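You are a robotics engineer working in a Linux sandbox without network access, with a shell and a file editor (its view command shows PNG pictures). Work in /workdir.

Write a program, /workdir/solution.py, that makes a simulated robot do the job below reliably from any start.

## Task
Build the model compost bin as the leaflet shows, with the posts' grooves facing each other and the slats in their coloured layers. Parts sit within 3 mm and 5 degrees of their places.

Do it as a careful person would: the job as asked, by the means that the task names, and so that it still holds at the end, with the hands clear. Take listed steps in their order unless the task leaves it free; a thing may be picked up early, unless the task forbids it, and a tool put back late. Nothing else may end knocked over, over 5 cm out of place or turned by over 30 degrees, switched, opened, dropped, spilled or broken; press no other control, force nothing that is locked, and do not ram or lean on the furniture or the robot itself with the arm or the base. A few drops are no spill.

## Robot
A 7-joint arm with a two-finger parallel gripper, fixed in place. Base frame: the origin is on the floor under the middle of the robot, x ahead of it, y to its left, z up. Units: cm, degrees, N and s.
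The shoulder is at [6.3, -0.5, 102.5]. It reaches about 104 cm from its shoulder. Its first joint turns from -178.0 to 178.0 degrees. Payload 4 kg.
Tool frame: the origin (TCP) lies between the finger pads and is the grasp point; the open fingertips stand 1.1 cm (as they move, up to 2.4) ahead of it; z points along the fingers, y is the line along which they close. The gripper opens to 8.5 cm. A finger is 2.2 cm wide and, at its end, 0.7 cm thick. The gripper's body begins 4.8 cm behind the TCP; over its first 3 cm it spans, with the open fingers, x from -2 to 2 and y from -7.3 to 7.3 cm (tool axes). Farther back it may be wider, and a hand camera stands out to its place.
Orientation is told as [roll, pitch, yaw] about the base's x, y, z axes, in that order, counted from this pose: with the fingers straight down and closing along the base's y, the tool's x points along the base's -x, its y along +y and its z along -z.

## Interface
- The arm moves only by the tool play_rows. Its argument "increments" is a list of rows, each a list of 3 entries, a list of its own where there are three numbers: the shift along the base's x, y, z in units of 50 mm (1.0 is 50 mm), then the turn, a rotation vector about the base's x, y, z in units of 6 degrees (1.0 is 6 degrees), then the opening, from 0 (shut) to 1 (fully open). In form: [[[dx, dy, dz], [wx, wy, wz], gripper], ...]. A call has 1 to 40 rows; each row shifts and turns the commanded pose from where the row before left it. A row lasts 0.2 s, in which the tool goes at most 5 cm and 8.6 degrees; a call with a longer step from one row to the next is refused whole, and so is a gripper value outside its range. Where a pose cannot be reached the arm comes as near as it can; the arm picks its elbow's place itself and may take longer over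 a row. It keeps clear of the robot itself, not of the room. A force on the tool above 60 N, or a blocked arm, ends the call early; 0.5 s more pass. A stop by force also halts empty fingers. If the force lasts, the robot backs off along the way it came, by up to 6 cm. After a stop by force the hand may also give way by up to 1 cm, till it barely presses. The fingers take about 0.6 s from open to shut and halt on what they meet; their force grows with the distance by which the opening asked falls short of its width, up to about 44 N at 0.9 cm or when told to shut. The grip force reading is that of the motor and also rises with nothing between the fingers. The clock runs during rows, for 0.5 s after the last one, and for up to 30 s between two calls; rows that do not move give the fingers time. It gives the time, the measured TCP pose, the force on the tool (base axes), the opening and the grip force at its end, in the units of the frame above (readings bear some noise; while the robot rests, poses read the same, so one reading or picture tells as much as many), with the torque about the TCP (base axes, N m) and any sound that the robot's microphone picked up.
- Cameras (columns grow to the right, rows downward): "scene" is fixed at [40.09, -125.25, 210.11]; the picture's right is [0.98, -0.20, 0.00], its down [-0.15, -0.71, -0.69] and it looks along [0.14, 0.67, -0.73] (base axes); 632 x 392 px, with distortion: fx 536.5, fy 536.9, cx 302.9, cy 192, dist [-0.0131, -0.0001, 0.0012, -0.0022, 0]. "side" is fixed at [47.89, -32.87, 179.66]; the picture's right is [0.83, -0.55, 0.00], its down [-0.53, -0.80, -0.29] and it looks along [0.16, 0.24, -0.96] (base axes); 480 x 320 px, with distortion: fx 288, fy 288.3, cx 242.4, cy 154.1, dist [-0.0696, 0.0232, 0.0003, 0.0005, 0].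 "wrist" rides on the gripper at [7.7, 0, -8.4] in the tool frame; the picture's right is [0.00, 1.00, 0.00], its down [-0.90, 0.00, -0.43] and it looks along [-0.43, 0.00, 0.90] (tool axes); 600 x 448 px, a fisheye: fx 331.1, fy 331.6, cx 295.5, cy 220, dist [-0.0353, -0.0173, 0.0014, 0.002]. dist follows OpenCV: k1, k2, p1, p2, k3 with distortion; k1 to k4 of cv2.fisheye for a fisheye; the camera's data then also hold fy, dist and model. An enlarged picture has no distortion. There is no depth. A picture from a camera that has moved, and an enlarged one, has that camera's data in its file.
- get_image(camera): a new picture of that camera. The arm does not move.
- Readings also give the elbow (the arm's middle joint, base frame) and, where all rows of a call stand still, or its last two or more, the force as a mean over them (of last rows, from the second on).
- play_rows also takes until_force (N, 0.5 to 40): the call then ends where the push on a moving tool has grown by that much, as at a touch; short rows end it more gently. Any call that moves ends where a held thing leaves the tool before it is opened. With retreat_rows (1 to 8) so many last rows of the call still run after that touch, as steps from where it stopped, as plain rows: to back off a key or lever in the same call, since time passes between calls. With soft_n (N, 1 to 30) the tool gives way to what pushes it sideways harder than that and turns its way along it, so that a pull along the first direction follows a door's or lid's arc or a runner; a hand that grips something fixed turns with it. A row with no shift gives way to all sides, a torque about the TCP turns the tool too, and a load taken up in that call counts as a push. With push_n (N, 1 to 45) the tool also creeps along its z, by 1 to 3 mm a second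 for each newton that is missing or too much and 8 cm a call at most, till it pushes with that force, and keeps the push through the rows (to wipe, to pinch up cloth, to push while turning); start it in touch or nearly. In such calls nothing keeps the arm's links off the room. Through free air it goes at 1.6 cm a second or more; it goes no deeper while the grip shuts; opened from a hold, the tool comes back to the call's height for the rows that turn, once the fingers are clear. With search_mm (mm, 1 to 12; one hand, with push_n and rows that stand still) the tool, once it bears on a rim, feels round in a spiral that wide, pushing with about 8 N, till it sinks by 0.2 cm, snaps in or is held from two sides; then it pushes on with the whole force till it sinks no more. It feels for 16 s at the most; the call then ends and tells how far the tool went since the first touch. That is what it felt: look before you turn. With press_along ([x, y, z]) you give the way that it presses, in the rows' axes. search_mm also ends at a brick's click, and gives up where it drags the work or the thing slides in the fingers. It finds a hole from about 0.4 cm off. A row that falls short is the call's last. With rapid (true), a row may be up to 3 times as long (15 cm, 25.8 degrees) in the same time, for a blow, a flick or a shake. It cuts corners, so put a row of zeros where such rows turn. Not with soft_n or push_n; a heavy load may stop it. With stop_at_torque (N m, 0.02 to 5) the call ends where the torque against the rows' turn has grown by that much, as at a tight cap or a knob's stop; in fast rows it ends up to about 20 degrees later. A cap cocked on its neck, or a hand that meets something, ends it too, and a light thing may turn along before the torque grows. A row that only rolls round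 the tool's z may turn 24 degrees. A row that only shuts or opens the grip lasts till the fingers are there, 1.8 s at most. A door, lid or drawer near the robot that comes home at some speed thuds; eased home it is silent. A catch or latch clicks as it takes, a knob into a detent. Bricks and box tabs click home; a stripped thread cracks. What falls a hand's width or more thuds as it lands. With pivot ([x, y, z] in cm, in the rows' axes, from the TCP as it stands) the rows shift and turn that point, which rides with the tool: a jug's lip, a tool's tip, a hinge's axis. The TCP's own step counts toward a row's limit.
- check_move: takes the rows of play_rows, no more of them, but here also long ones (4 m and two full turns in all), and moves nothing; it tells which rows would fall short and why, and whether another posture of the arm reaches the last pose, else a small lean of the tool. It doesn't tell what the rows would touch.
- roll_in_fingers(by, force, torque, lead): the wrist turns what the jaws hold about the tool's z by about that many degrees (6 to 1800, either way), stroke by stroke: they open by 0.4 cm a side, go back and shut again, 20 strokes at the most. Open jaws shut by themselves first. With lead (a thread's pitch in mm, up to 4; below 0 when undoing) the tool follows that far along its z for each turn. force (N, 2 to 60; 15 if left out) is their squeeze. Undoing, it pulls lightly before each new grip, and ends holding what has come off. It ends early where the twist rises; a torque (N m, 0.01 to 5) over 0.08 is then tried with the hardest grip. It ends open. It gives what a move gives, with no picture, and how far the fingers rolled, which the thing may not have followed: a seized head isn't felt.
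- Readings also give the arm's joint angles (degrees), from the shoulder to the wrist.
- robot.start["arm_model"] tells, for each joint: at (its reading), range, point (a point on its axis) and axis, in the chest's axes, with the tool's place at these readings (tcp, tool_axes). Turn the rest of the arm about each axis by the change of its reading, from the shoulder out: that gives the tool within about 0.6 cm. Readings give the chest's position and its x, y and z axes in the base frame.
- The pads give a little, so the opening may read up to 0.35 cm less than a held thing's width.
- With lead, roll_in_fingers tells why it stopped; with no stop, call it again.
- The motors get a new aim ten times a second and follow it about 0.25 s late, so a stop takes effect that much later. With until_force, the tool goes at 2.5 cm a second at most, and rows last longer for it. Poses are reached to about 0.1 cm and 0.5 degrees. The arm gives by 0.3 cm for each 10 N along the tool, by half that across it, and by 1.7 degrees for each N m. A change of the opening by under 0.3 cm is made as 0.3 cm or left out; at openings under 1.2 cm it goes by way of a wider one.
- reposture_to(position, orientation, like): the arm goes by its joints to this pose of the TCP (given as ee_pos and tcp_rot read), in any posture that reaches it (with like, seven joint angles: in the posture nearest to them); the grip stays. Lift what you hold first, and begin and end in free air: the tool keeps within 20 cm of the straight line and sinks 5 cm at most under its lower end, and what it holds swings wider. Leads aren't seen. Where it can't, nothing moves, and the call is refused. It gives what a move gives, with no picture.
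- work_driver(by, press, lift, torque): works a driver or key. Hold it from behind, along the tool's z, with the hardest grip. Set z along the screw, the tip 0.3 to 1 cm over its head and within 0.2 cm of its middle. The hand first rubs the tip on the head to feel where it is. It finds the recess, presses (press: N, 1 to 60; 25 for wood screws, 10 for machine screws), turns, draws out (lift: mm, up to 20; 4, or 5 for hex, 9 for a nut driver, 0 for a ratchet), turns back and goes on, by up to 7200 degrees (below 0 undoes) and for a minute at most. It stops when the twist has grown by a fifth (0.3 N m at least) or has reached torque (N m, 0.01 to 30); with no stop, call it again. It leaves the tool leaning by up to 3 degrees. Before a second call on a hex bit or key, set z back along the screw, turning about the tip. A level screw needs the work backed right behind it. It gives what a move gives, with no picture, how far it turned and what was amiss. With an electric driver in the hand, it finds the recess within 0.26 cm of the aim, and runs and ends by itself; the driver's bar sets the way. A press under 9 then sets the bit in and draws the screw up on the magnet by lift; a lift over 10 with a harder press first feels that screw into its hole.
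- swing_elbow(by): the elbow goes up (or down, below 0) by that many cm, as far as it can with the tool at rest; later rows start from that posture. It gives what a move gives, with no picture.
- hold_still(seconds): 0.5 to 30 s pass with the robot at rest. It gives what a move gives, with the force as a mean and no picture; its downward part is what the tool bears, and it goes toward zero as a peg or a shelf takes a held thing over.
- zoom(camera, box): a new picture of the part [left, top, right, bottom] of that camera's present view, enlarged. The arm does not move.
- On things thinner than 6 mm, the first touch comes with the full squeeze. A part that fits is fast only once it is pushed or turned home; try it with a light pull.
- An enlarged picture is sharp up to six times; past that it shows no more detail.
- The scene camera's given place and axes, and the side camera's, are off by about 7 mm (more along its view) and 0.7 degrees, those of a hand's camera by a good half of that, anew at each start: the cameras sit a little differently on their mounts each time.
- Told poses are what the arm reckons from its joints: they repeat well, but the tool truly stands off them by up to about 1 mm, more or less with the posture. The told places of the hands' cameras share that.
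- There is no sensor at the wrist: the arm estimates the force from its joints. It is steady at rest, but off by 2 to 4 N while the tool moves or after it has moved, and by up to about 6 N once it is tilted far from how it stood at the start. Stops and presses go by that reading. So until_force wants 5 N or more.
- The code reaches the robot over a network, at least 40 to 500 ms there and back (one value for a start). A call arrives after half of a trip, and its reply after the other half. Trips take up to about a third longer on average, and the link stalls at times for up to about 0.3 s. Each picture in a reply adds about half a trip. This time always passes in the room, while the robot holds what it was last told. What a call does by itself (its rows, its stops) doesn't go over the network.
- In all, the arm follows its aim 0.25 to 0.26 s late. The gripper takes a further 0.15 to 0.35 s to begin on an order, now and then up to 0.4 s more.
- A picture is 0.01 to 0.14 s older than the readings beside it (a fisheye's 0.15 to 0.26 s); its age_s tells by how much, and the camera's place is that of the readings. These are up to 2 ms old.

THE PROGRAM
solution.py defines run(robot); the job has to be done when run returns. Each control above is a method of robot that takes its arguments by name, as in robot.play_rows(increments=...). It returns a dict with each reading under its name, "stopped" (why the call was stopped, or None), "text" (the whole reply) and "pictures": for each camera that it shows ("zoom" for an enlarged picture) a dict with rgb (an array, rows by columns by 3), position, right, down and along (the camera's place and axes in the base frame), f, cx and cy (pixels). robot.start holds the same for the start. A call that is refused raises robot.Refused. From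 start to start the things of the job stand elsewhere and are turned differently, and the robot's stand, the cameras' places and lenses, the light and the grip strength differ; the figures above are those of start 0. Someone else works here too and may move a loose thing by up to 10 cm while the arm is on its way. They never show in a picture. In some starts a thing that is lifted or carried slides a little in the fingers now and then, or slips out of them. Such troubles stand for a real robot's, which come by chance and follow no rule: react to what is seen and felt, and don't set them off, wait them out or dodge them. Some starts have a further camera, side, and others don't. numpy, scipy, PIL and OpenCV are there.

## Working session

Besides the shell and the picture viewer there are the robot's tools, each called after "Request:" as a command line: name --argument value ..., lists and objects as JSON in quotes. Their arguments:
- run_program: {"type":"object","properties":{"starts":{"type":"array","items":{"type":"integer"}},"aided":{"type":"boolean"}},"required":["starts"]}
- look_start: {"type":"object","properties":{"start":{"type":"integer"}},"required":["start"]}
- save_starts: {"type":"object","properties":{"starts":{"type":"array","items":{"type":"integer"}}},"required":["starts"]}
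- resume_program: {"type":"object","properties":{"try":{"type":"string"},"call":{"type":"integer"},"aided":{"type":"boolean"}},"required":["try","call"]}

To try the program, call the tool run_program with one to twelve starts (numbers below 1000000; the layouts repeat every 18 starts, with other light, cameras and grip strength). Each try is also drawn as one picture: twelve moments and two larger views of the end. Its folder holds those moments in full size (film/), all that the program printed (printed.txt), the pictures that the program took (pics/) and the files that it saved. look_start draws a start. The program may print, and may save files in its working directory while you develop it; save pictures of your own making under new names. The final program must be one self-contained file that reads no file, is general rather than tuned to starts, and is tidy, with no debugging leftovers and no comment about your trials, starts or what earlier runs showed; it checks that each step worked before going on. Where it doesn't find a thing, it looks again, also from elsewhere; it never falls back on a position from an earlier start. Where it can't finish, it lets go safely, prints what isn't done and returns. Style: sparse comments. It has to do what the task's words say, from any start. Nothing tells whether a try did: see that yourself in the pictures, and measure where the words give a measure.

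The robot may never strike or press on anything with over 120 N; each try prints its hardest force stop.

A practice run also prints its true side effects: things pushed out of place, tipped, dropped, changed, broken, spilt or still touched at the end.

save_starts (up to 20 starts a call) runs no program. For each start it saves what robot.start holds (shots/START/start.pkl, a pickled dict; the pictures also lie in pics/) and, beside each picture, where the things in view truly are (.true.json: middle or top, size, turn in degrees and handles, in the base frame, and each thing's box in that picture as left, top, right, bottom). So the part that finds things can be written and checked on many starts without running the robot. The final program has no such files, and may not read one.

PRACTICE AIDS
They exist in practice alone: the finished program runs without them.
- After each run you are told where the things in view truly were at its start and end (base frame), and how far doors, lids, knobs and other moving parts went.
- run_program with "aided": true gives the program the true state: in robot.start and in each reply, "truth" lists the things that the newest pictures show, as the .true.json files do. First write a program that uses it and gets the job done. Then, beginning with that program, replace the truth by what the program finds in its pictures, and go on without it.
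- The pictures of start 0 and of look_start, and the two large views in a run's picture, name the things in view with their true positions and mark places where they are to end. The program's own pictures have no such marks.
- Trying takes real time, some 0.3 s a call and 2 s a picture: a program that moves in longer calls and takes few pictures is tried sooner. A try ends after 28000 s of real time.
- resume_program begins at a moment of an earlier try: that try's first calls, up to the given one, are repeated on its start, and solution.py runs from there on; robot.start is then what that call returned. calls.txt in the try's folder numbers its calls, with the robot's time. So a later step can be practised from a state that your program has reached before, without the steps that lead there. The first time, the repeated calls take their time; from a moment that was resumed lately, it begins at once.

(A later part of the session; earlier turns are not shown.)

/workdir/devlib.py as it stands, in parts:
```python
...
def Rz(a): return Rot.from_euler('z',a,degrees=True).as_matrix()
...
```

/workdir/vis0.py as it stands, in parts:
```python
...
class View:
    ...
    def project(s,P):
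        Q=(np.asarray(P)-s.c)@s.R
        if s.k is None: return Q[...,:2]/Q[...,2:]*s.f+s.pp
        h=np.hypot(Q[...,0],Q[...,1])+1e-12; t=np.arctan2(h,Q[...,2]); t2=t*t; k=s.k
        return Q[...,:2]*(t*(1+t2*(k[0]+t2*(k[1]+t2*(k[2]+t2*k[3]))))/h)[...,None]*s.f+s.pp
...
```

View /workdir/view/a.png

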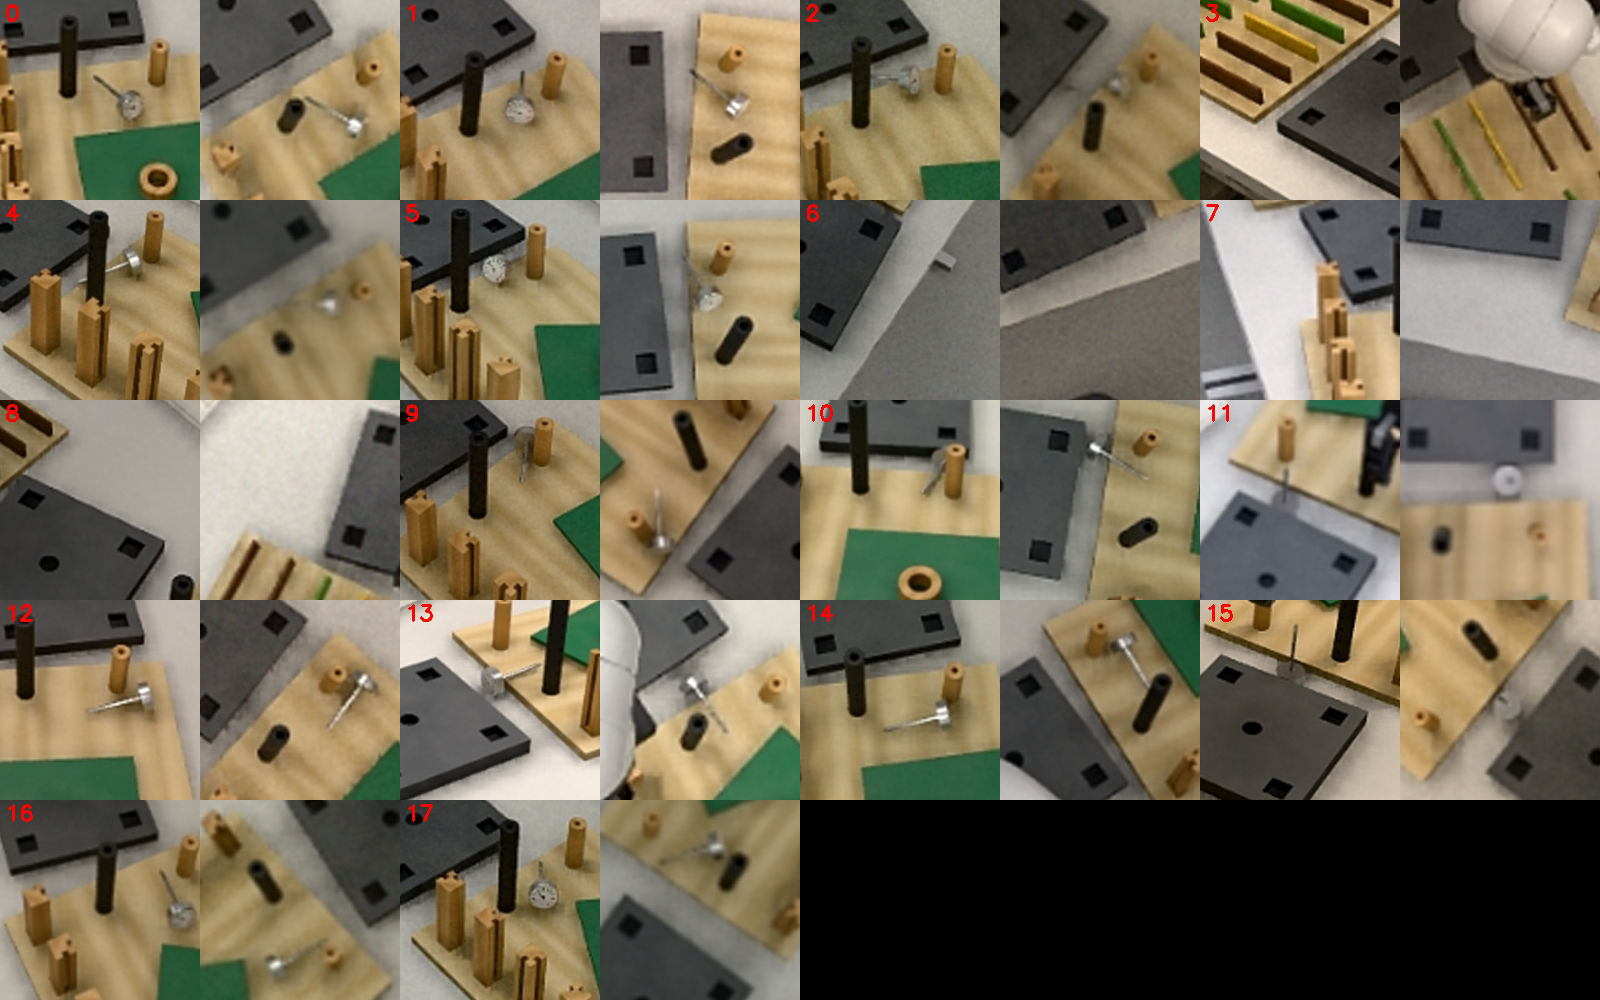

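```bash
cd /workdir
cat > data.py <<'E'
import pickle,glob,json,numpy as np
def truth(start):
    th={}
    for f in glob.glob(f'/workdir/shots/{start%18}/pics/*.true.json'):
        for t in json.load(open(f))['things']: th[(t['name'],tuple(t['centre']))]=t
    return list(th.values())
def surveys():
    for d in sorted(glob.glob('/workdir/runs/006_start*')):
        s=int(d.split('start')[1]); yield s,pickle.load(open(d+'/log.pkl','rb')),truth(s)
E
cat > col.py <<'E'
from data import *; from vis0 import *
import matplotlib
E
python3 - <<'E'
from data import *; from vis0 import *
np.set_printoptions(precision=2,suppress=True,linewidth=200)
for s,L,T in surveys():
    out=[]
    def col(P,vs):
        r=[]
        for i in vs:
            v=View(L[i][1]); uv=v.project(np.array(P,float)).round().astype(int); uv=uv[(uv[:,0]>30)&(uv[:,0]<570)&(uv[:,1]>5)&(uv[:,1]<260)]
            im=v.img.reshape(-1,3); c=v.img[5:260,60:540].reshape(-1,3); sat=np.ptp(c,axis=1)/c.max(1).clip(1); c=c[(sat<0.2)]; w=np.median(c[c.sum(1)>np.percentile(c.sum(1),70)],0)
            if len(uv): r.append(v.img[uv[:,1],uv[:,0]]/w)
        c=np.median(np.concatenate(r),0); return np.array([np.log(c[0]/c[1]),np.log(c[2]/c[1]),c[1]]),w
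    b=[t for t in T if 'base' in t['name']][0]['centre']
    out.append(col([[b[0]+x,b[1]+y,76.2] for x in(-4,4) for y in (-4,4)],[1])[0])
    for n in ('brown','green','yellow'):
        out.append(col([[t['centre'][0],t['centre'][1]+d,76.8] for t in T if n in t['name'] for d in(-3,0,3)],[0])[0])
    P=[t for t in T if 'post' in t['name']]
    out.append(col([np.array(t['centre'])+Rz(t['yaw'])@[-.3,-.3,5.6] for t in P],[2])[0])
    c,w=col([np.array(t['centre'])+Rz(P[0]['yaw']//90*0)@[5,d,-4.3] for t in P for d in (-2,0,2)],[2]); out.append(c)
    print(s,*out,w)
E
```

```text
19 [-0.02  0.04  0.42] [ 0.34 -0.56  0.29] [-0.35 -0.84  0.54] [ 0.19 -0.92  0.68] [ 0.23 -0.36  0.79] [ 0.08 -0.29  0.73] [223. 217. 204.]
20 [-0.04  0.06  0.45] [ 0.46 -0.91  0.2 ] [-0.42 -0.81  0.59] [ 0.19 -1.2   0.74] [ 0.25 -0.36  0.78] [ 0.12 -0.28  0.88] [248. 242. 239.]
21 [-0.02  0.04  0.48] [ 0.36 -0.69  0.24] [-0.48 -1.59  0.37] [ 0.23 -1.73  0.5 ] [ 0.24 -0.36  0.76] [-0.02 -0.25  0.71] [248. 240. 222.]
22 [-0.01  0.04  0.46] [ 0.39 -0.57  0.25] [-0.41 -0.84  0.54] [ 0.17 -1.13  0.69] [ 0.24 -0.34  0.73] [ 0.12 -0.28  0.82] [240. 231. 218.]
23 [-0.01  0.05  0.43] [ 0.37 -0.8   0.23] [-0.18 -0.79  0.46] [ 0.21 -1.08  0.61] [ 0.23 -0.34  0.79] [ 0.11 -0.26  0.87] [209. 196. 183.]
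24 [-0.02  0.05  0.47] [ 0.21 -0.42  0.39] [ 0.06 -0.35  0.65] [ 0.16 -0.51  0.58] [ 0.24 -0.36  0.77] [ 0.13 -0.3   0.82] [201. 187. 175.]
25 [-0.03  0.03  0.42] [ 0.44 -1.06  0.21] [-0.51 -1.1   0.53] [ 0.2  -1.29  0.69] [ 0.25 -0.42  0.74] [ 0.13 -0.3   0.84] [206. 197. 187.]
26 [-0.05  0.05  0.46] [ 0.27 -0.41  0.35] [-0.04 -0.5   0.56] [ 0.17 -0.62  0.57] [ 0.23 -0.36  0.77] [ 0.12 -0.3   0.83] [222. 211. 199.]
27 [-0.04  0.07  0.4 ] [ 0.42 -0.75  0.23] [-0.45 -1.01  0.56] [ 0.18 -1.37  0.68] [ 0.23 -0.37  0.77] [ 0.12 -0.31  0.84] [167. 167. 160.]
31 [-0.01  0.05  0.48] [ 0.22 -0.35  0.42] [-0.19 -0.7   0.56] [ 0.18 -0.88  0.72] [ 0.26 -0.37  0.74] [-0.18 -0.13  0.56] [254. 244. 223.]
33 [-0.04  0.03  0.46] [ 0.31 -0.54  0.28] [-0.02 -0.47  0.55] [ 0.23 -1.01  0.49] [ 0.25 -0.33  0.73] [ 0.15 -0.29  0.79] [254. 240. 229.]
35 [-0.06  0.05  0.41] [ 0.15 -0.41  0.5 ] [-0.24 -1.38  0.35] [ 0.2  -1.16  0.46] [ 0.26 -0.44  0.73] [ 0.13 -0.34  0.82] [198. 195. 184.]
```

```bash
cd /workdir && ls && cat devlib.py && cat vis0.py && cat data.py
```

```text
ba.py
ba2.py
col.py
data.py
devlib.py
dump.py
mont.py
montage.py
pics
runs
shots
solution.py
start0
view
vis0.py
import numpy as np, cv2, pickle, time
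from scipy.spatial.transform import Rotation as Rot
R0=np.diag([-1.,1,-1])
def rot(r): return Rot.from_euler('xyz',r,degrees=True).as_matrix()@R0
def rpy(R): return Rot.from_matrix(R@R0).as_euler('xyz',degrees=True)
def Rz(a): return Rot.from_euler('z',a,degrees=True).as_matrix()
def Ry(a): return Rot.from_euler('y',a,degrees=True).as_matrix()
def Rx(a): return Rot.from_euler('x',a,degrees=True).as_matrix()
def ik(p,R):
    W=np.array(p,float)-30.95*R[:,2]-[6,0,102.48]
    d=np.linalg.norm(W); a,b=42.07,31.44
    if d>a+b: return None
    j1=np.degrees(np.arctan2(W[1],W[0]))
    j4=np.degrees(np.arccos((d*d-a*a-b*b)/(2*a*b)))
    j2=np.degrees(np.arctan2(np.hypot(W[0],W[1]),W[2])-np.arccos((d*d+a*a-b*b)/(2*a*d)))
    M=(Rz(j1)@Ry(j2+j4)).T@R@Rz(180)
    u,v,w=Rot.from_matrix(M).as_euler('ZYZ',degrees=True)
    return [j1,j2,0,j4,-u,v,-w]
def project(c,P):
    P=np.atleast_2d(np.array(P,float))-c['position']
    x=P@c['right']; y=P@c['down']; z=P@c['along']
    a,b=x/z,y/z
    if c.get('model')=='fisheye':
        t=np.arctan2(np.hypot(x,y),z); k=c['dist']
        td=t*(1+k[0]*t**2+k[1]*t**4+k[2]*t**6+k[3]*t**8); h=np.hypot(x,y)+1e-12
        a,b=x/h*td,y/h*td
    elif c.get('model')=='radial':
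        k=c['dist']; r2=a*a+b*b; s=1+k[0]*r2+k[1]*r2*r2
        a,b=a*s+2*k[2]*a*b+k[3]*(r2+2*a*a),b*s+k[2]*(r2+2*b*b)+2*k[3]*a*b
    return np.stack([c['f']*a+c['cx'],c.get('fy',c['f'])*b+c['cy']],1)
def brief(r):
    print({k:r.get(k) for k in ('time_s','ee_pos','tcp_rot','force','grip_width','finger_force','joint angles','stopped')})
class A:
    def __init__(s,robot):
        s.r=robot; s.last=robot.start; s.p=np.array(s.last['ee_pos'],float); s.R=rot(s.last['tcp_rot']); s.g=1.0; s.log=[]
    def go(s,p,r,g=None,**kw):
        p=np.array(p,float); R=rot(r) if np.ndim(r)==1 else r; g=s.g if g is None else g
        w=Rot.from_matrix(R@s.R.T).as_rotvec(degrees=True); d=p-s.p
        n=int(max(1,np.ceil(np.linalg.norm(d)/4),np.ceil(np.linalg.norm(w)/8)))
        rows=[[list(d/n/5),list(w/n/6),g]]*n+[[[0,0,0],[0,0,0],g]]*2
        s.last=s.r.play_rows(increments=rows,**kw); s.p=p; s.R=R; s.g=g
        brief(s.last)
    def jump(s,p,r):
        R=rot(r) if np.ndim(r)==1 else r
        q=ik(p,R); print('ik',np.round(q,1))
        s.last=s.r.reposture_to(position=list(map(float,p)),orientation=list(map(float,rpy(R))),like=list(map(float,q)))
        s.p=np.array(p,float); s.R=R; brief(s.last)
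    def pic(s,tag=''):
        r=s.r.get_image(camera='wrist'); s.c=r['pictures']['wrist']; s.log.append((tag,s.c,{k:v for k,v in s.last.items() if k!='pictures'})); return s.c
    def zoom(s,P,half,tag='',cam='wrist',c=None):
        c=c or s.c
        u,v=project(c,P)[0]; h,w=c['rgb'].shape[:2]
        u=np.clip(u,half,w-half); v=np.clip(v,half,h-half)
        box=[int(u-half),int(v-half),int(u+half),int(v+half)]
        r=s.r.zoom(camera=cam,box=box); s.log.append((tag,r['pictures']['zoom'],{k:v for k,v in s.last.items() if k!='pictures'},box))
    def save(s): pickle.dump(s.log,open('log.pkl','wb'))
import numpy as np, cv2
from scipy.spatial.transform import Rotation as Rot
from devlib import *
def rv(v): return Rot.from_rotvec(v,degrees=True).as_matrix()
class View:
    def __init__(s,p):
        s.rgb=p['rgb']; s.img=s.rgb.astype(np.float32)
        M=np.stack([p['right'],p['down'],p['along']],1); u,_,vt=np.linalg.svd(M); s.R0=u@vt; s.c0=np.array(p['position'],float)
        s.f=np.array([p['f'],p.get('fy',p['f'])]); s.pp=np.array([p['cx'],p['cy']]); s.k=p.get('dist') if p.get('model')=='fisheye' else None
        s.set(np.zeros(6))
    def set(s,e): s.R=s.R0@rv(e[3:]); s.c=s.c0+s.R0@e[:3]; return s
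    def project(s,P):
        Q=(np.asarray(P)-s.c)@s.R
        if s.k is None: return Q[...,:2]/Q[...,2:]*s.f+s.pp
        h=np.hypot(Q[...,0],Q[...,1])+1e-12; t=np.arctan2(h,Q[...,2]); t2=t*t; k=s.k
        return Q[...,:2]*(t*(1+t2*(k[0]+t2*(k[1]+t2*(k[2]+t2*k[3]))))/h)[...,None]*s.f+s.pp
    def ray(s,uv):
        a=(np.asarray(uv,float)-s.pp)/s.f
        d=np.concatenate([a,np.ones(a.shape[:-1]+(1,))],-1)@s.R.T
        return d/np.linalg.norm(d,axis=-1,keepdims=True)
def poly(P,n=1,closed=True):
    P=np.array(P,float); Q=np.roll(P,-1,0)
    if not closed: P,Q=P[:-1],Q[:-1]
    t=np.linspace(0.08,0.92,n+1) if n>1 else np.array([0.,1.])
    X=P[:,None]+(Q-P)[:,None]*t[None,:,None]
    return np.stack([X[:,:-1],X[:,1:]],2).reshape(-1,2,3)
def square(c,h,z,n): return poly([[c[0]+a*h,c[1]+b*h,z] for a,b in ((1,1),(-1,1),(-1,-1),(1,-1))],n)
def circle(c,r,z,n=32):
    a=np.arange(n)*2*np.pi/n; r=r*(1+(np.pi/n)**2/3)
    return poly(np.stack([c[0]+r*np.cos(a),c[1]+r*np.sin(a),np.full(n,z)],1))
def search(v,S,R,sign=0):
    U=v.project(S); d=U[:,1]-U[:,0]; L=np.linalg.norm(d,axis=1); n=np.stack([d[:,1],-d[:,0]],1)/L[:,None]
    t=np.linspace(0.1,0.9,7); o=np.arange(-R-3,R+3.1,0.5)
    G=(U[:,0,None,None]+d[:,None,None]*t[None,:,None,None]+n[:,None,None]*o[None,None,:,None]).astype(np.float32)
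    I=cv2.remap(v.img,G[...,0].reshape(-1,len(o)),G[...,1].reshape(-1,len(o)),cv2.INTER_LINEAR,borderMode=cv2.BORDER_REPLICATE).reshape(len(S),7,len(o),3).mean(1)
    from scipy.ndimage import gaussian_filter1d
    D=gaussian_filter1d(I,1.6,axis=1,order=1)*2
    g=np.linalg.norm(D,axis=2)
    sign=np.broadcast_to(sign,len(S))
    g=np.where((sign[:,None]*D.sum(2))<0,0,g)
    k=np.argmax(g[:,6:-6]*(1-0.5*(o[6:-6]/R)**2),1)+6; i=np.arange(len(S))
    for _ in range(2): k=np.clip(k+(g[i,k+1]>g[i,k])-(g[i,k-1]>g[i,k]).astype(int),2,len(o)-3)
    a,b,c=g[i,k-1],g[i,k],g[i,k+1]; off=o[k]+0.5*np.clip(0.5*(a-c)/np.minimum(a-2*b+c,-1e-6),-1,1)
    m=U.mean(1); h,w=v.rgb.shape[:2]
    ok=(b>3)&(m.min(1)>R)&(m[:,0]<w-R)&(m[:,1]<h-R)&(L>1)
    return m+n*off[:,None],n,ok,b
def draw(v,S,sc=1,im=None,col=(255,0,0)):
    im=cv2.resize(v.rgb,None,fx=sc,fy=sc,interpolation=cv2.INTER_CUBIC) if im is None else im
    for a,b in (v.project(S)+0.5)*sc-0.5: cv2.line(im,tuple((a*16).astype(int)),tuple((b*16).astype(int)),col,1,cv2.LINE_AA,4)
    return im
import pickle,glob,json,numpy as np
def truth(start):
    th={}
    for f in glob.glob(f'/workdir/shots/{start%18}/pics/*.true.json'):
        for t in json.load(open(f))['things']: th[(t['name'],tuple(t['centre']))]=t
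    return list(th.values())
def surveys():
    for d in sorted(glob.glob('/workdir/runs/006_start*')):
        s=int(d.split('start')[1]); yield s,pickle.load(open(d+'/log.pkl','rb')),truth(s)
```

```bash
cd /workdir && cat solution.py && cat ba2.py && cat mont.py dump.py && ls runs view
```

```text
import numpy as np, cv2, pickle, time
from scipy.spatial.transform import Rotation as Rot
R0=np.diag([-1.,1,-1])
def rot(r): return Rot.from_euler('xyz',r,degrees=True).as_matrix()@R0
def rpy(R): return Rot.from_matrix(R@R0).as_euler('xyz',degrees=True)
def Rz(a): return Rot.from_euler('z',a,degrees=True).as_matrix()
def Ry(a): return Rot.from_euler('y',a,degrees=True).as_matrix()
def Rx(a): return Rot.from_euler('x',a,degrees=True).as_matrix()
def ik(p,R):
    W=np.array(p,float)-30.95*R[:,2]-[6,0,102.48]
    d=np.linalg.norm(W); a,b=42.07,31.44
    if d>a+b: return None
    j1=np.degrees(np.arctan2(W[1],W[0]))
    j4=np.degrees(np.arccos((d*d-a*a-b*b)/(2*a*b)))
    j2=np.degrees(np.arctan2(np.hypot(W[0],W[1]),W[2])-np.arccos((d*d+a*a-b*b)/(2*a*d)))
    M=(Rz(j1)@Ry(j2+j4)).T@R@Rz(180)
    u,v,w=Rot.from_matrix(M).as_euler('ZYZ',degrees=True)
    return [j1,j2,0,j4,-u,v,-w]
def project(c,P):
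    P=np.atleast_2d(np.array(P,float))-c['position']
    x=P@c['right']; y=P@c['down']; z=P@c['along']
    a,b=x/z,y/z
    if c.get('model')=='fisheye':
        t=np.arctan2(np.hypot(x,y),z); k=c['dist']
        td=t*(1+k[0]*t**2+k[1]*t**4+k[2]*t**6+k[3]*t**8); h=np.hypot(x,y)+1e-12
        a,b=x/h*td,y/h*td
    elif c.get('model')=='radial':
        k=c['dist']; r2=a*a+b*b; s=1+k[0]*r2+k[1]*r2*r2
        a,b=a*s+2*k[2]*a*b+k[3]*(r2+2*a*a),b*s+k[2]*(r2+2*b*b)+2*k[3]*a*b
    return np.stack([c['f']*a+c['cx'],c.get('fy',c['f'])*b+c['cy']],1)
def brief(r):
    print({k:r.get(k) for k in ('time_s','ee_pos','tcp_rot','force','grip_width','finger_force','joint angles','stopped')})
class A:
    def __init__(s,robot):
        s.r=robot; s.last=robot.start; s.p=np.array(s.last['ee_pos'],float); s.R=rot(s.last['tcp_rot']); s.g=1.0; s.log=[]
    def go(s,p,r,g=None,**kw):
        p=np.array(p,float); R=rot(r) if np.ndim(r)==1 else r; g=s.g if g is None else g
        w=Rot.from_matrix(R@s.R.T).as_rotvec(degrees=True); d=p-s.p
        n=int(max(1,np.ceil(np.linalg.norm(d)/4),np.ceil(np.linalg.norm(w)/8)))
        rows=[[list(d/n/5),list(w/n/6),g]]*n+[[[0,0,0],[0,0,0],g]]*2
        s.last=s.r.play_rows(increments=rows,**kw); s.p=p; s.R=R; s.g=g
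        brief(s.last)
    def jump(s,p,r):
        R=rot(r) if np.ndim(r)==1 else r
        q=ik(p,R); print('ik',np.round(q,1))
        s.last=s.r.reposture_to(position=list(map(float,p)),orientation=list(map(float,rpy(R))),like=list(map(float,q)))
        s.p=np.array(p,float); s.R=R; brief(s.last)
    def pic(s,tag=''):
        r=s.r.get_image(camera='wrist'); s.c=r['pictures']['wrist']; s.log.append((tag,s.c,{k:v for k,v in s.last.items() if k!='pictures'})); return s.c
    def zoom(s,P,half,tag='',cam='wrist',c=None):
        c=c or s.c
        u,v=project(c,P)[0]; h,w=c['rgb'].shape[:2]
        u=np.clip(u,half,w-half); v=np.clip(v,half,h-half)
        box=[int(u-half),int(v-half),int(u+half),int(v+half)]
        r=s.r.zoom(camera=cam,box=box); s.log.append((tag,r['pictures']['zoom'],{k:v for k,v in s.last.items() if k!='pictures'},box))
    def save(s): pickle.dump(s.log,open('log.pkl','wb'))
def frame(h,lean): return Rz(h-180)@R0@Ry(lean)
def run(robot):
    global brief
    def brief(r): pass
    a=A(robot)
    t=[t for t in robot.start['truth'] if 'base' in t['name']]
    for az in (25,-8,-38):
        p=np.array([6,0,120])+Rz(az)@[47,0,0]
        a.jump(p,frame(az*0.5,10)); a.go(a.p,a.R); a.pic('survey')
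        tr=robot.get_image(camera='wrist')['truth'] if not t else []
        t=t or [t for t in tr if 'base' in t['name']]
    B=np.array(t[0]['centre'])+[0,0,1.1]; az=np.degrees(np.arctan2(B[1],B[0]-6))
    for h,lean,side,dist in ((0,22,0,34),(0,8,9,32),(0,8,-9,32),(80,15,0,31),(140,-3,0,29),(-80,15,0,31)):
        R=frame(az+h,lean)
        for d in np.arange(dist,20,-1):
            p=B-R@(d*np.array([-0.19,0,0.98])+[7.7,side,-8.4])
            q=ik(p,R)
            if q is not None and q[3]>15 and abs(q[5])<113: break
        else: continue
        a.jump(p,R); a.go(a.p,a.R); a.pic('cal'); a.zoom(B,150,'cal')
    a.log.append(('truth',{'rgb':np.zeros((4,4,3),np.uint8)},t))
    a.save()
exec(open('ba.py').read().split('# joint hand-eye')[0].replace('print(','(lambda *a:0)('))
g=np.array([7,1.245,1.148])
VV={i:View(L[i][1]) for i in range(31,51) if 'model' not in L[i][1]}
he=np.array([-0.5,-0.25,0.5,-0.4,0.35,0.7])
def tri(pts):
    A=np.zeros((3,3)); b=np.zeros(3)
    for i,uv in pts.items():
        v=VV[i].set(he); d=v.ray(np.array(uv)*1.25); M=np.eye(3)-np.outer(d,d); A+=M; b+=M@v.c
    return np.linalg.solve(A,b)
tube=tri({32:(244,362),37:(228,300),42:(281,381)}); hold=tri({39:(324,288),44:(174,324)}); col=tri({35:(176,287),40:(208,229),45:(280,123)})
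tip=tri({33:(93,287),38:(190,77),43:(334,418)}); neck=tri({33:(269,187),38:(276,305),43:(222,268)})
print(tube,hold,col,tip,neck,np.linalg.norm(tip-neck))
lid=[tri(p) for p in ({35:(116,197),40:(326,128),45:(194,251)},{35:(100,352),40:(113,119),45:(403,262)})]
print(lid,np.linalg.norm(lid[0]-lid[1]))
print('tray',tri({39:(428,157),44:(91,325),35:(18,182)}))
M={'tube':([32,37,42,47,38],np.r_[tube,1.1]),'hold':([39,44,49,40],np.r_[hold,1.1]),'col':([35,40,45,50],np.r_[col,2.0])}
X=np.concatenate([he,pose]+[m[1] for m in M.values()])
for R in (8,4,3,2):
    ob=[]
    for k,(ids,_) in enumerate(M.values()):
        p=X[10+4*k:14+4*k]
        for i in ids: ob.append((k,i)+search(VV[i].set(X[:6]),circle(p,p[3],p[2]),R)[:3])
    def res(x):
        S=model(g,x[6:10]); out=[]
        for i,v in enumerate(V):
            v.set(x[:6]); m,n,ok=obs[i]; out.append(np.einsum('ij,ij->i',v.project(S).mean(1)-m,n)[ok])
        for k,i,m,n,ok in ob:
            p=x[10+4*k:14+4*k]; out.append(0.7*np.einsum('ij,ij->i',VV[i].set(x[:6]).project(circle(p,p[3],p[2])).mean(1)-m,n)[ok])
        return np.concatenate(out)
    r=least_squares(res,X,loss='cauchy',f_scale=R/4); X=r.x; print(X[:10],X[10:].reshape(-1,4).tolist(),np.median(abs(r.fun)))
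he=X[:6]
def fit(ids,mod,x,Rs=(10,5,3,2),sign=0):
    x=np.array(x,float)
    for R in Rs:
        ob=[search(VV[i].set(he),mod(x),R,sign)[:3] for i in ids]
        r=least_squares(lambda x:np.concatenate([np.einsum('ij,ij->i',VV[i].project(mod(x)).mean(1)-m,n)[ok] for i,(m,n,ok) in zip(ids,ob)]),x,loss='cauchy',f_scale=R/4); x=r.x
    print(x,np.median(abs(r.fun))); return x
t=X[10:14]; c=X[18:22]; h=X[14:18]
print('tube bore'); fit([37,38,32],lambda x:circle(t,x[0],t[2]),[0.56],(4,3,2)); fit([37,38],lambda x:circle(t,x[0],t[2]-0.15),[0.41],(4,3,2))
print('collar bore'); fit([35,40,45,50],lambda x:circle(c,x[0],c[2]),[1.2],(4,3,2))
print('holder bore'); fit([39,44],lambda x:circle(h,x[0],h[2]-.15),[.33],(4,3,2))
print('lid'); l=fit([35,40,45,50],lambda x:square([0,0],x[4],0,10)@Rz(x[3]).T+x[:3],[c[0],c[1],lid[0][2],-3,8.5])
def cyl(x):
    a=Rz(x[3])@Ry(x[4]); 
    return np.concatenate([circle([0,0],x[5],0,24),circle([0,0],x[5],x[6],24)])@a.T+x[:3]
d=neck-tip; d/=np.linalg.norm(d); x=np.r_[neck,np.degrees(np.arctan2(d[1],d[0])),np.degrees(np.arccos(d[2])),1.6,1.2]
print(x)
ims=[draw(VV[i].set(he),cyl(x),1) for i in (33,38,43,48)]
cv2.imwrite('view/a.png',np.hstack(ims)[:,:,::-1])
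import sys,cv2,numpy as np
# usage: mont.py out cols [--rot] [--h H] files...
a=sys.argv[1:]; out=a[0]; cols=int(a[1]); a=a[2:]
rot='--rot' in a; a=[x for x in a if x!='--rot']
H=600
if '--h' in a: i=a.index('--h'); H=int(a[i+1]); del a[i:i+2]
ims=[]
for f in a:
    im=cv2.imread(f)
    if rot: im=im[::-1,::-1].copy()
    s=H/im.shape[0]; im=cv2.resize(im,None,fx=s,fy=s,interpolation=cv2.INTER_AREA if s<1 else cv2.INTER_CUBIC)
    cv2.putText(im,f.split('/')[-1],(4,16),0,0.5,(0,0,255),1); ims.append(im)
W=max(i.shape[1] for i in ims); H=max(i.shape[0] for i in ims)
rows=(len(ims)+cols-1)//cols
M=np.zeros((rows*H,cols*W,3),np.uint8)
for k,im in enumerate(ims): M[k//cols*H:k//cols*H+im.shape[0],k%cols*W:k%cols*W+im.shape[1]]=im
cv2.imwrite(out,M)
import pickle,sys,cv2,os
L=pickle.load(open(sys.argv[1],'rb')); os.makedirs('/tmp/d',exist_ok=True)
for f in os.listdir('/tmp/d'): os.remove('/tmp/d/'+f)
for i,e in enumerate(L):
    cv2.imwrite(f'/tmp/d/{i:03d}_{e[0]}{"_z" if "model" not in e[1] else ""}.png',e[1]['rgb'][:,:,::-1])
print(sorted(os.listdir('/tmp/d')))
runs:
002_start0
003_start0
004_start0
005_start0
006_start19
006_start20
006_start21
006_start22
006_start23
006_start24
006_start25
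006_start26
006_start27
006_start31
006_start33
006_start35

view:
a.png
b.png
m_scene_0.png
m_scene_1.png
m_scene_2.png
m_side_0.png
m_side_1.png
m_side_2.png
m_wrist_0.png
m_wrist_1.png
m_wrist_2.png
```

```bash
cd /workdir && cat ba.py; ls start0/pics runs/006_start19 runs/006_start19/pics; cat start0/pics/000_scene.true.json 2>/dev/null | head -c 1500
```

```text
import pickle,sys
from vis0 import *
from scipy.optimize import least_squares
L=pickle.load(open('runs/004_start0/log.pkl','rb'))
Z=[e for e in L if e[0]=='base' and 'model' not in e[1]]
V=[View(e[1]) for e in Z]
def model(g,pose):
    sp,hs,r=g
    S=[square([0,0],10,0,8)]+[square([a*sp,b*sp],hs,0,2) for a in (1,-1) for b in (1,-1)]+[circle([0,0],r,0,12)]
    return np.concatenate(S)@Rz(pose[3]).T+pose[:3]
g0=[7,1.27,1.1]; pose=np.array([64.1,-9.5,76.2,-4])
def vis(v,S):
    d=S[:,1]-S[:,0]; out=np.cross(d,[0,0,1]); ok=np.ones(len(S),bool)
    ok[:32]=np.einsum('ij,ij->i',out,v.c-S[:,0])[:32]<0
    return ok
E=[np.array([0,0,0,0,0,0.]) for v in V]; g=np.array(g0)
for R in (14,8,4,2,2):
    obs=[]
    for v,e in zip(V,E):
        v.set(e); S=model(g,pose); m,n,ok,b=search(v,S,R,-1); obs.append((m,n,ok&vis(v,S)))
    def res(x):
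        S=model(x[:3] if R<5 else g0,pose); out=[]
        for i,v in enumerate(V):
            v.set(x[3+6*i:9+6*i]); m,n,ok=obs[i]
            out.append(np.einsum('ij,ij->i',v.project(S).mean(1)-m,n)[ok])
            out.append(x[3+6*i:9+6*i]*(1 if R>5 else 0.01))
        return np.concatenate(out)
    r=least_squares(res,np.concatenate([g]+E),loss='cauchy',f_scale=R/5)
    g=r.x[:3] if R<5 else g; E=list(r.x[3:].reshape(-1,6)); print(R,g,np.median(abs(r.fun)))
np.set_printoptions(precision=3,suppress=True,linewidth=150)
for e in E: print(e)
# joint hand-eye
def res(x):
    S=model(g,x[6:10]); out=[]
    for i,v in enumerate(V):
        v.set(x[:6]); m,n,ok=obs[i]; out.append(np.einsum('ij,ij->i',v.project(S).mean(1)-m,n)[ok])
    return np.concatenate(out)
r=least_squares(res,np.r_[np.zeros(6),pose],loss='cauchy',f_scale=1); print(r.x,np.median(abs(r.fun)))
he=r.x[:6]
for i,v in enumerate(V):
    v.set(he); m,n,ok=obs[i]
    q=least_squares(lambda p:np.einsum('ij,ij->i',v.project(model(g,p)).mean(1)-m,n)[ok],r.x[6:10],loss='cauchy',f_scale=0.5); print(q.x-r.x[6:10],np.median(abs(q.fun)),Z[i][2]['joint angles'])
cv2.imwrite('view/a.png',np.hstack([draw(V[i],model(g,r.x[6:10]),2)[100:1000,150:1000] for i in (2,5)])[:,:,::-1])
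runs/006_start19:
calls.txt
film
film.png
log.pkl
pics
printed.txt
solution.py

runs/006_start19/pics:
000_scene.json
000_scene.png
000_side.json
000_side.png
000_wrist.json
000_wrist.png
004_wrist.json
004_wrist.png
007_wrist.json
007_wrist.png
011_wrist.json
011_wrist.png
015_wrist.json
015_wrist.png
016_zoom.json
016_zoom.png
019_wrist.json
019_wrist.png
020_zoom.json
020_zoom.png
024_wrist.json
024_wrist.png
025_zoom.json
025_zoom.png
029_wrist.json
029_wrist.png
030_zoom.json
030_zoom.png
034_wrist.json
034_wrist.png
035_zoom.json
035_zoom.png
039_wrist.json
039_wrist.png
040_zoom.json
040_zoom.png

start0/pics:
000_scene.json
000_scene.png
000_side.json
000_side.png
000_wrist.json
000_wrist.png
```

View /workdir/start0/pics/000_scene.png

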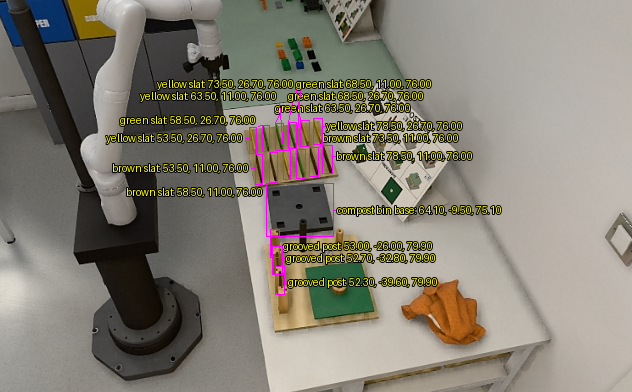

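View /workdir/view/m_side_0.png

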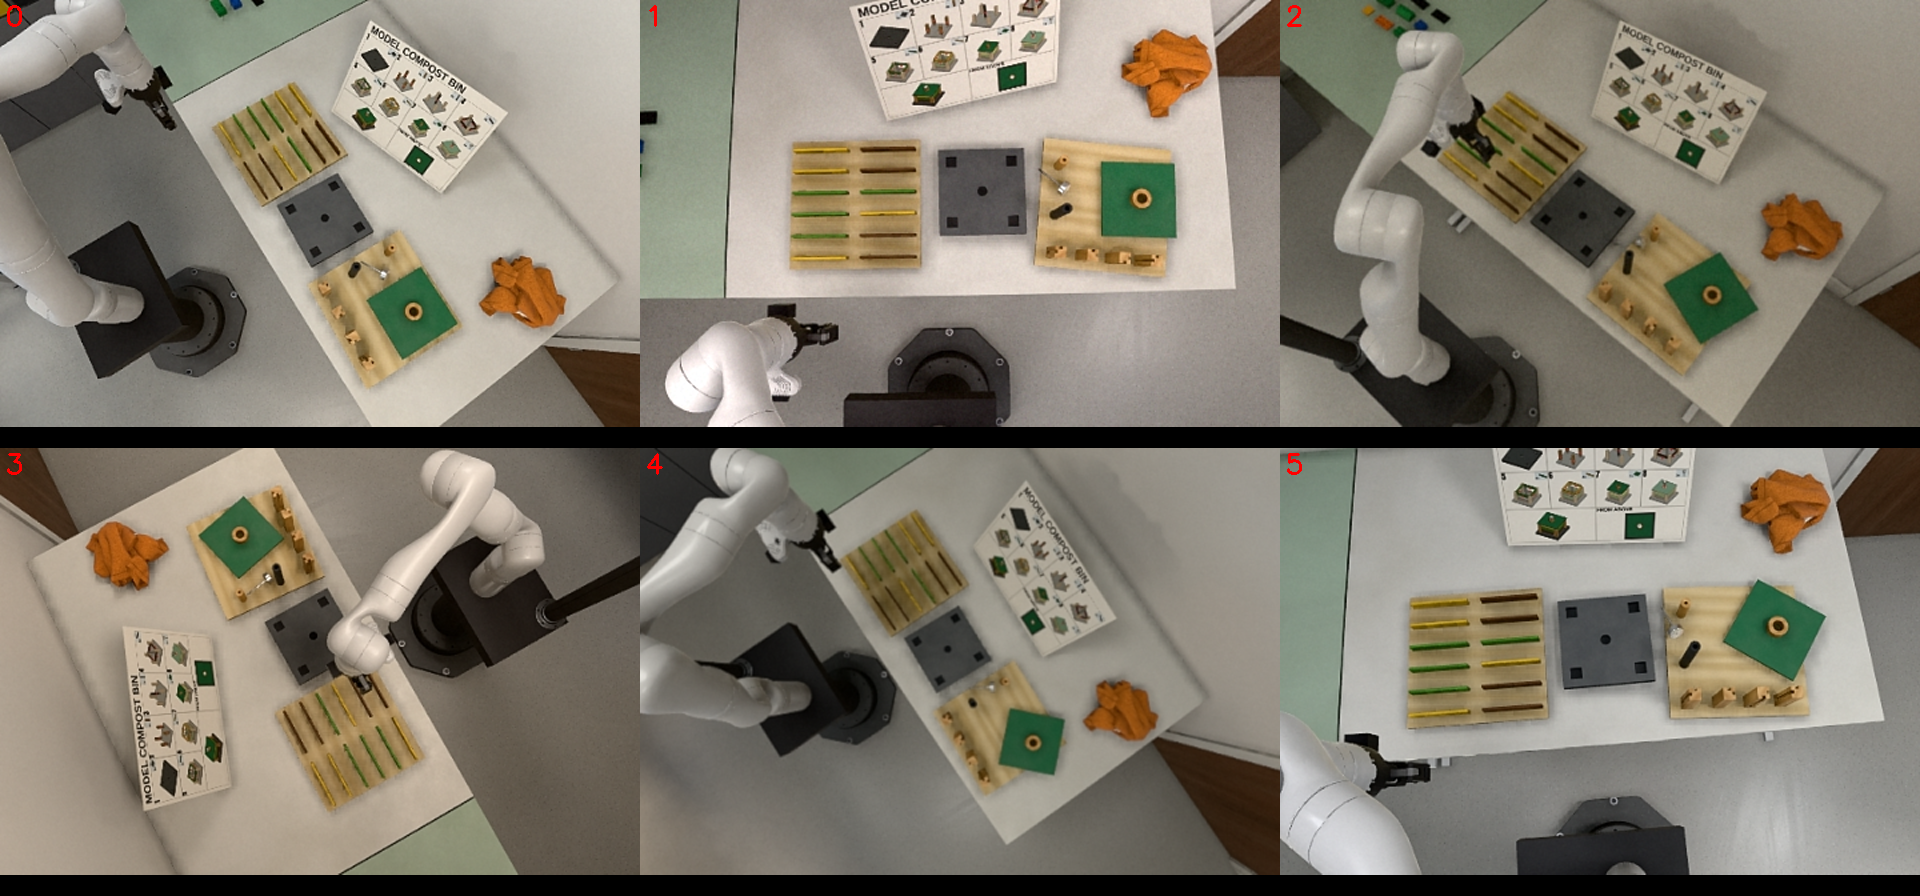

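```bash
cd /workdir && python mont.py view/a.png 3 --rot --h 448 runs/006_start19/pics/0{04,07,11}_wrist.png runs/006_start25/pics/0{04,07,11}_wrist.png && python dump.py runs/004_start0/log.pkl >/dev/null && python mont.py view/b.png 5 --rot --h 380 /tmp/d/03[1-9]* /tmp/d/04[0-5]*
```

```text
(no output)
```

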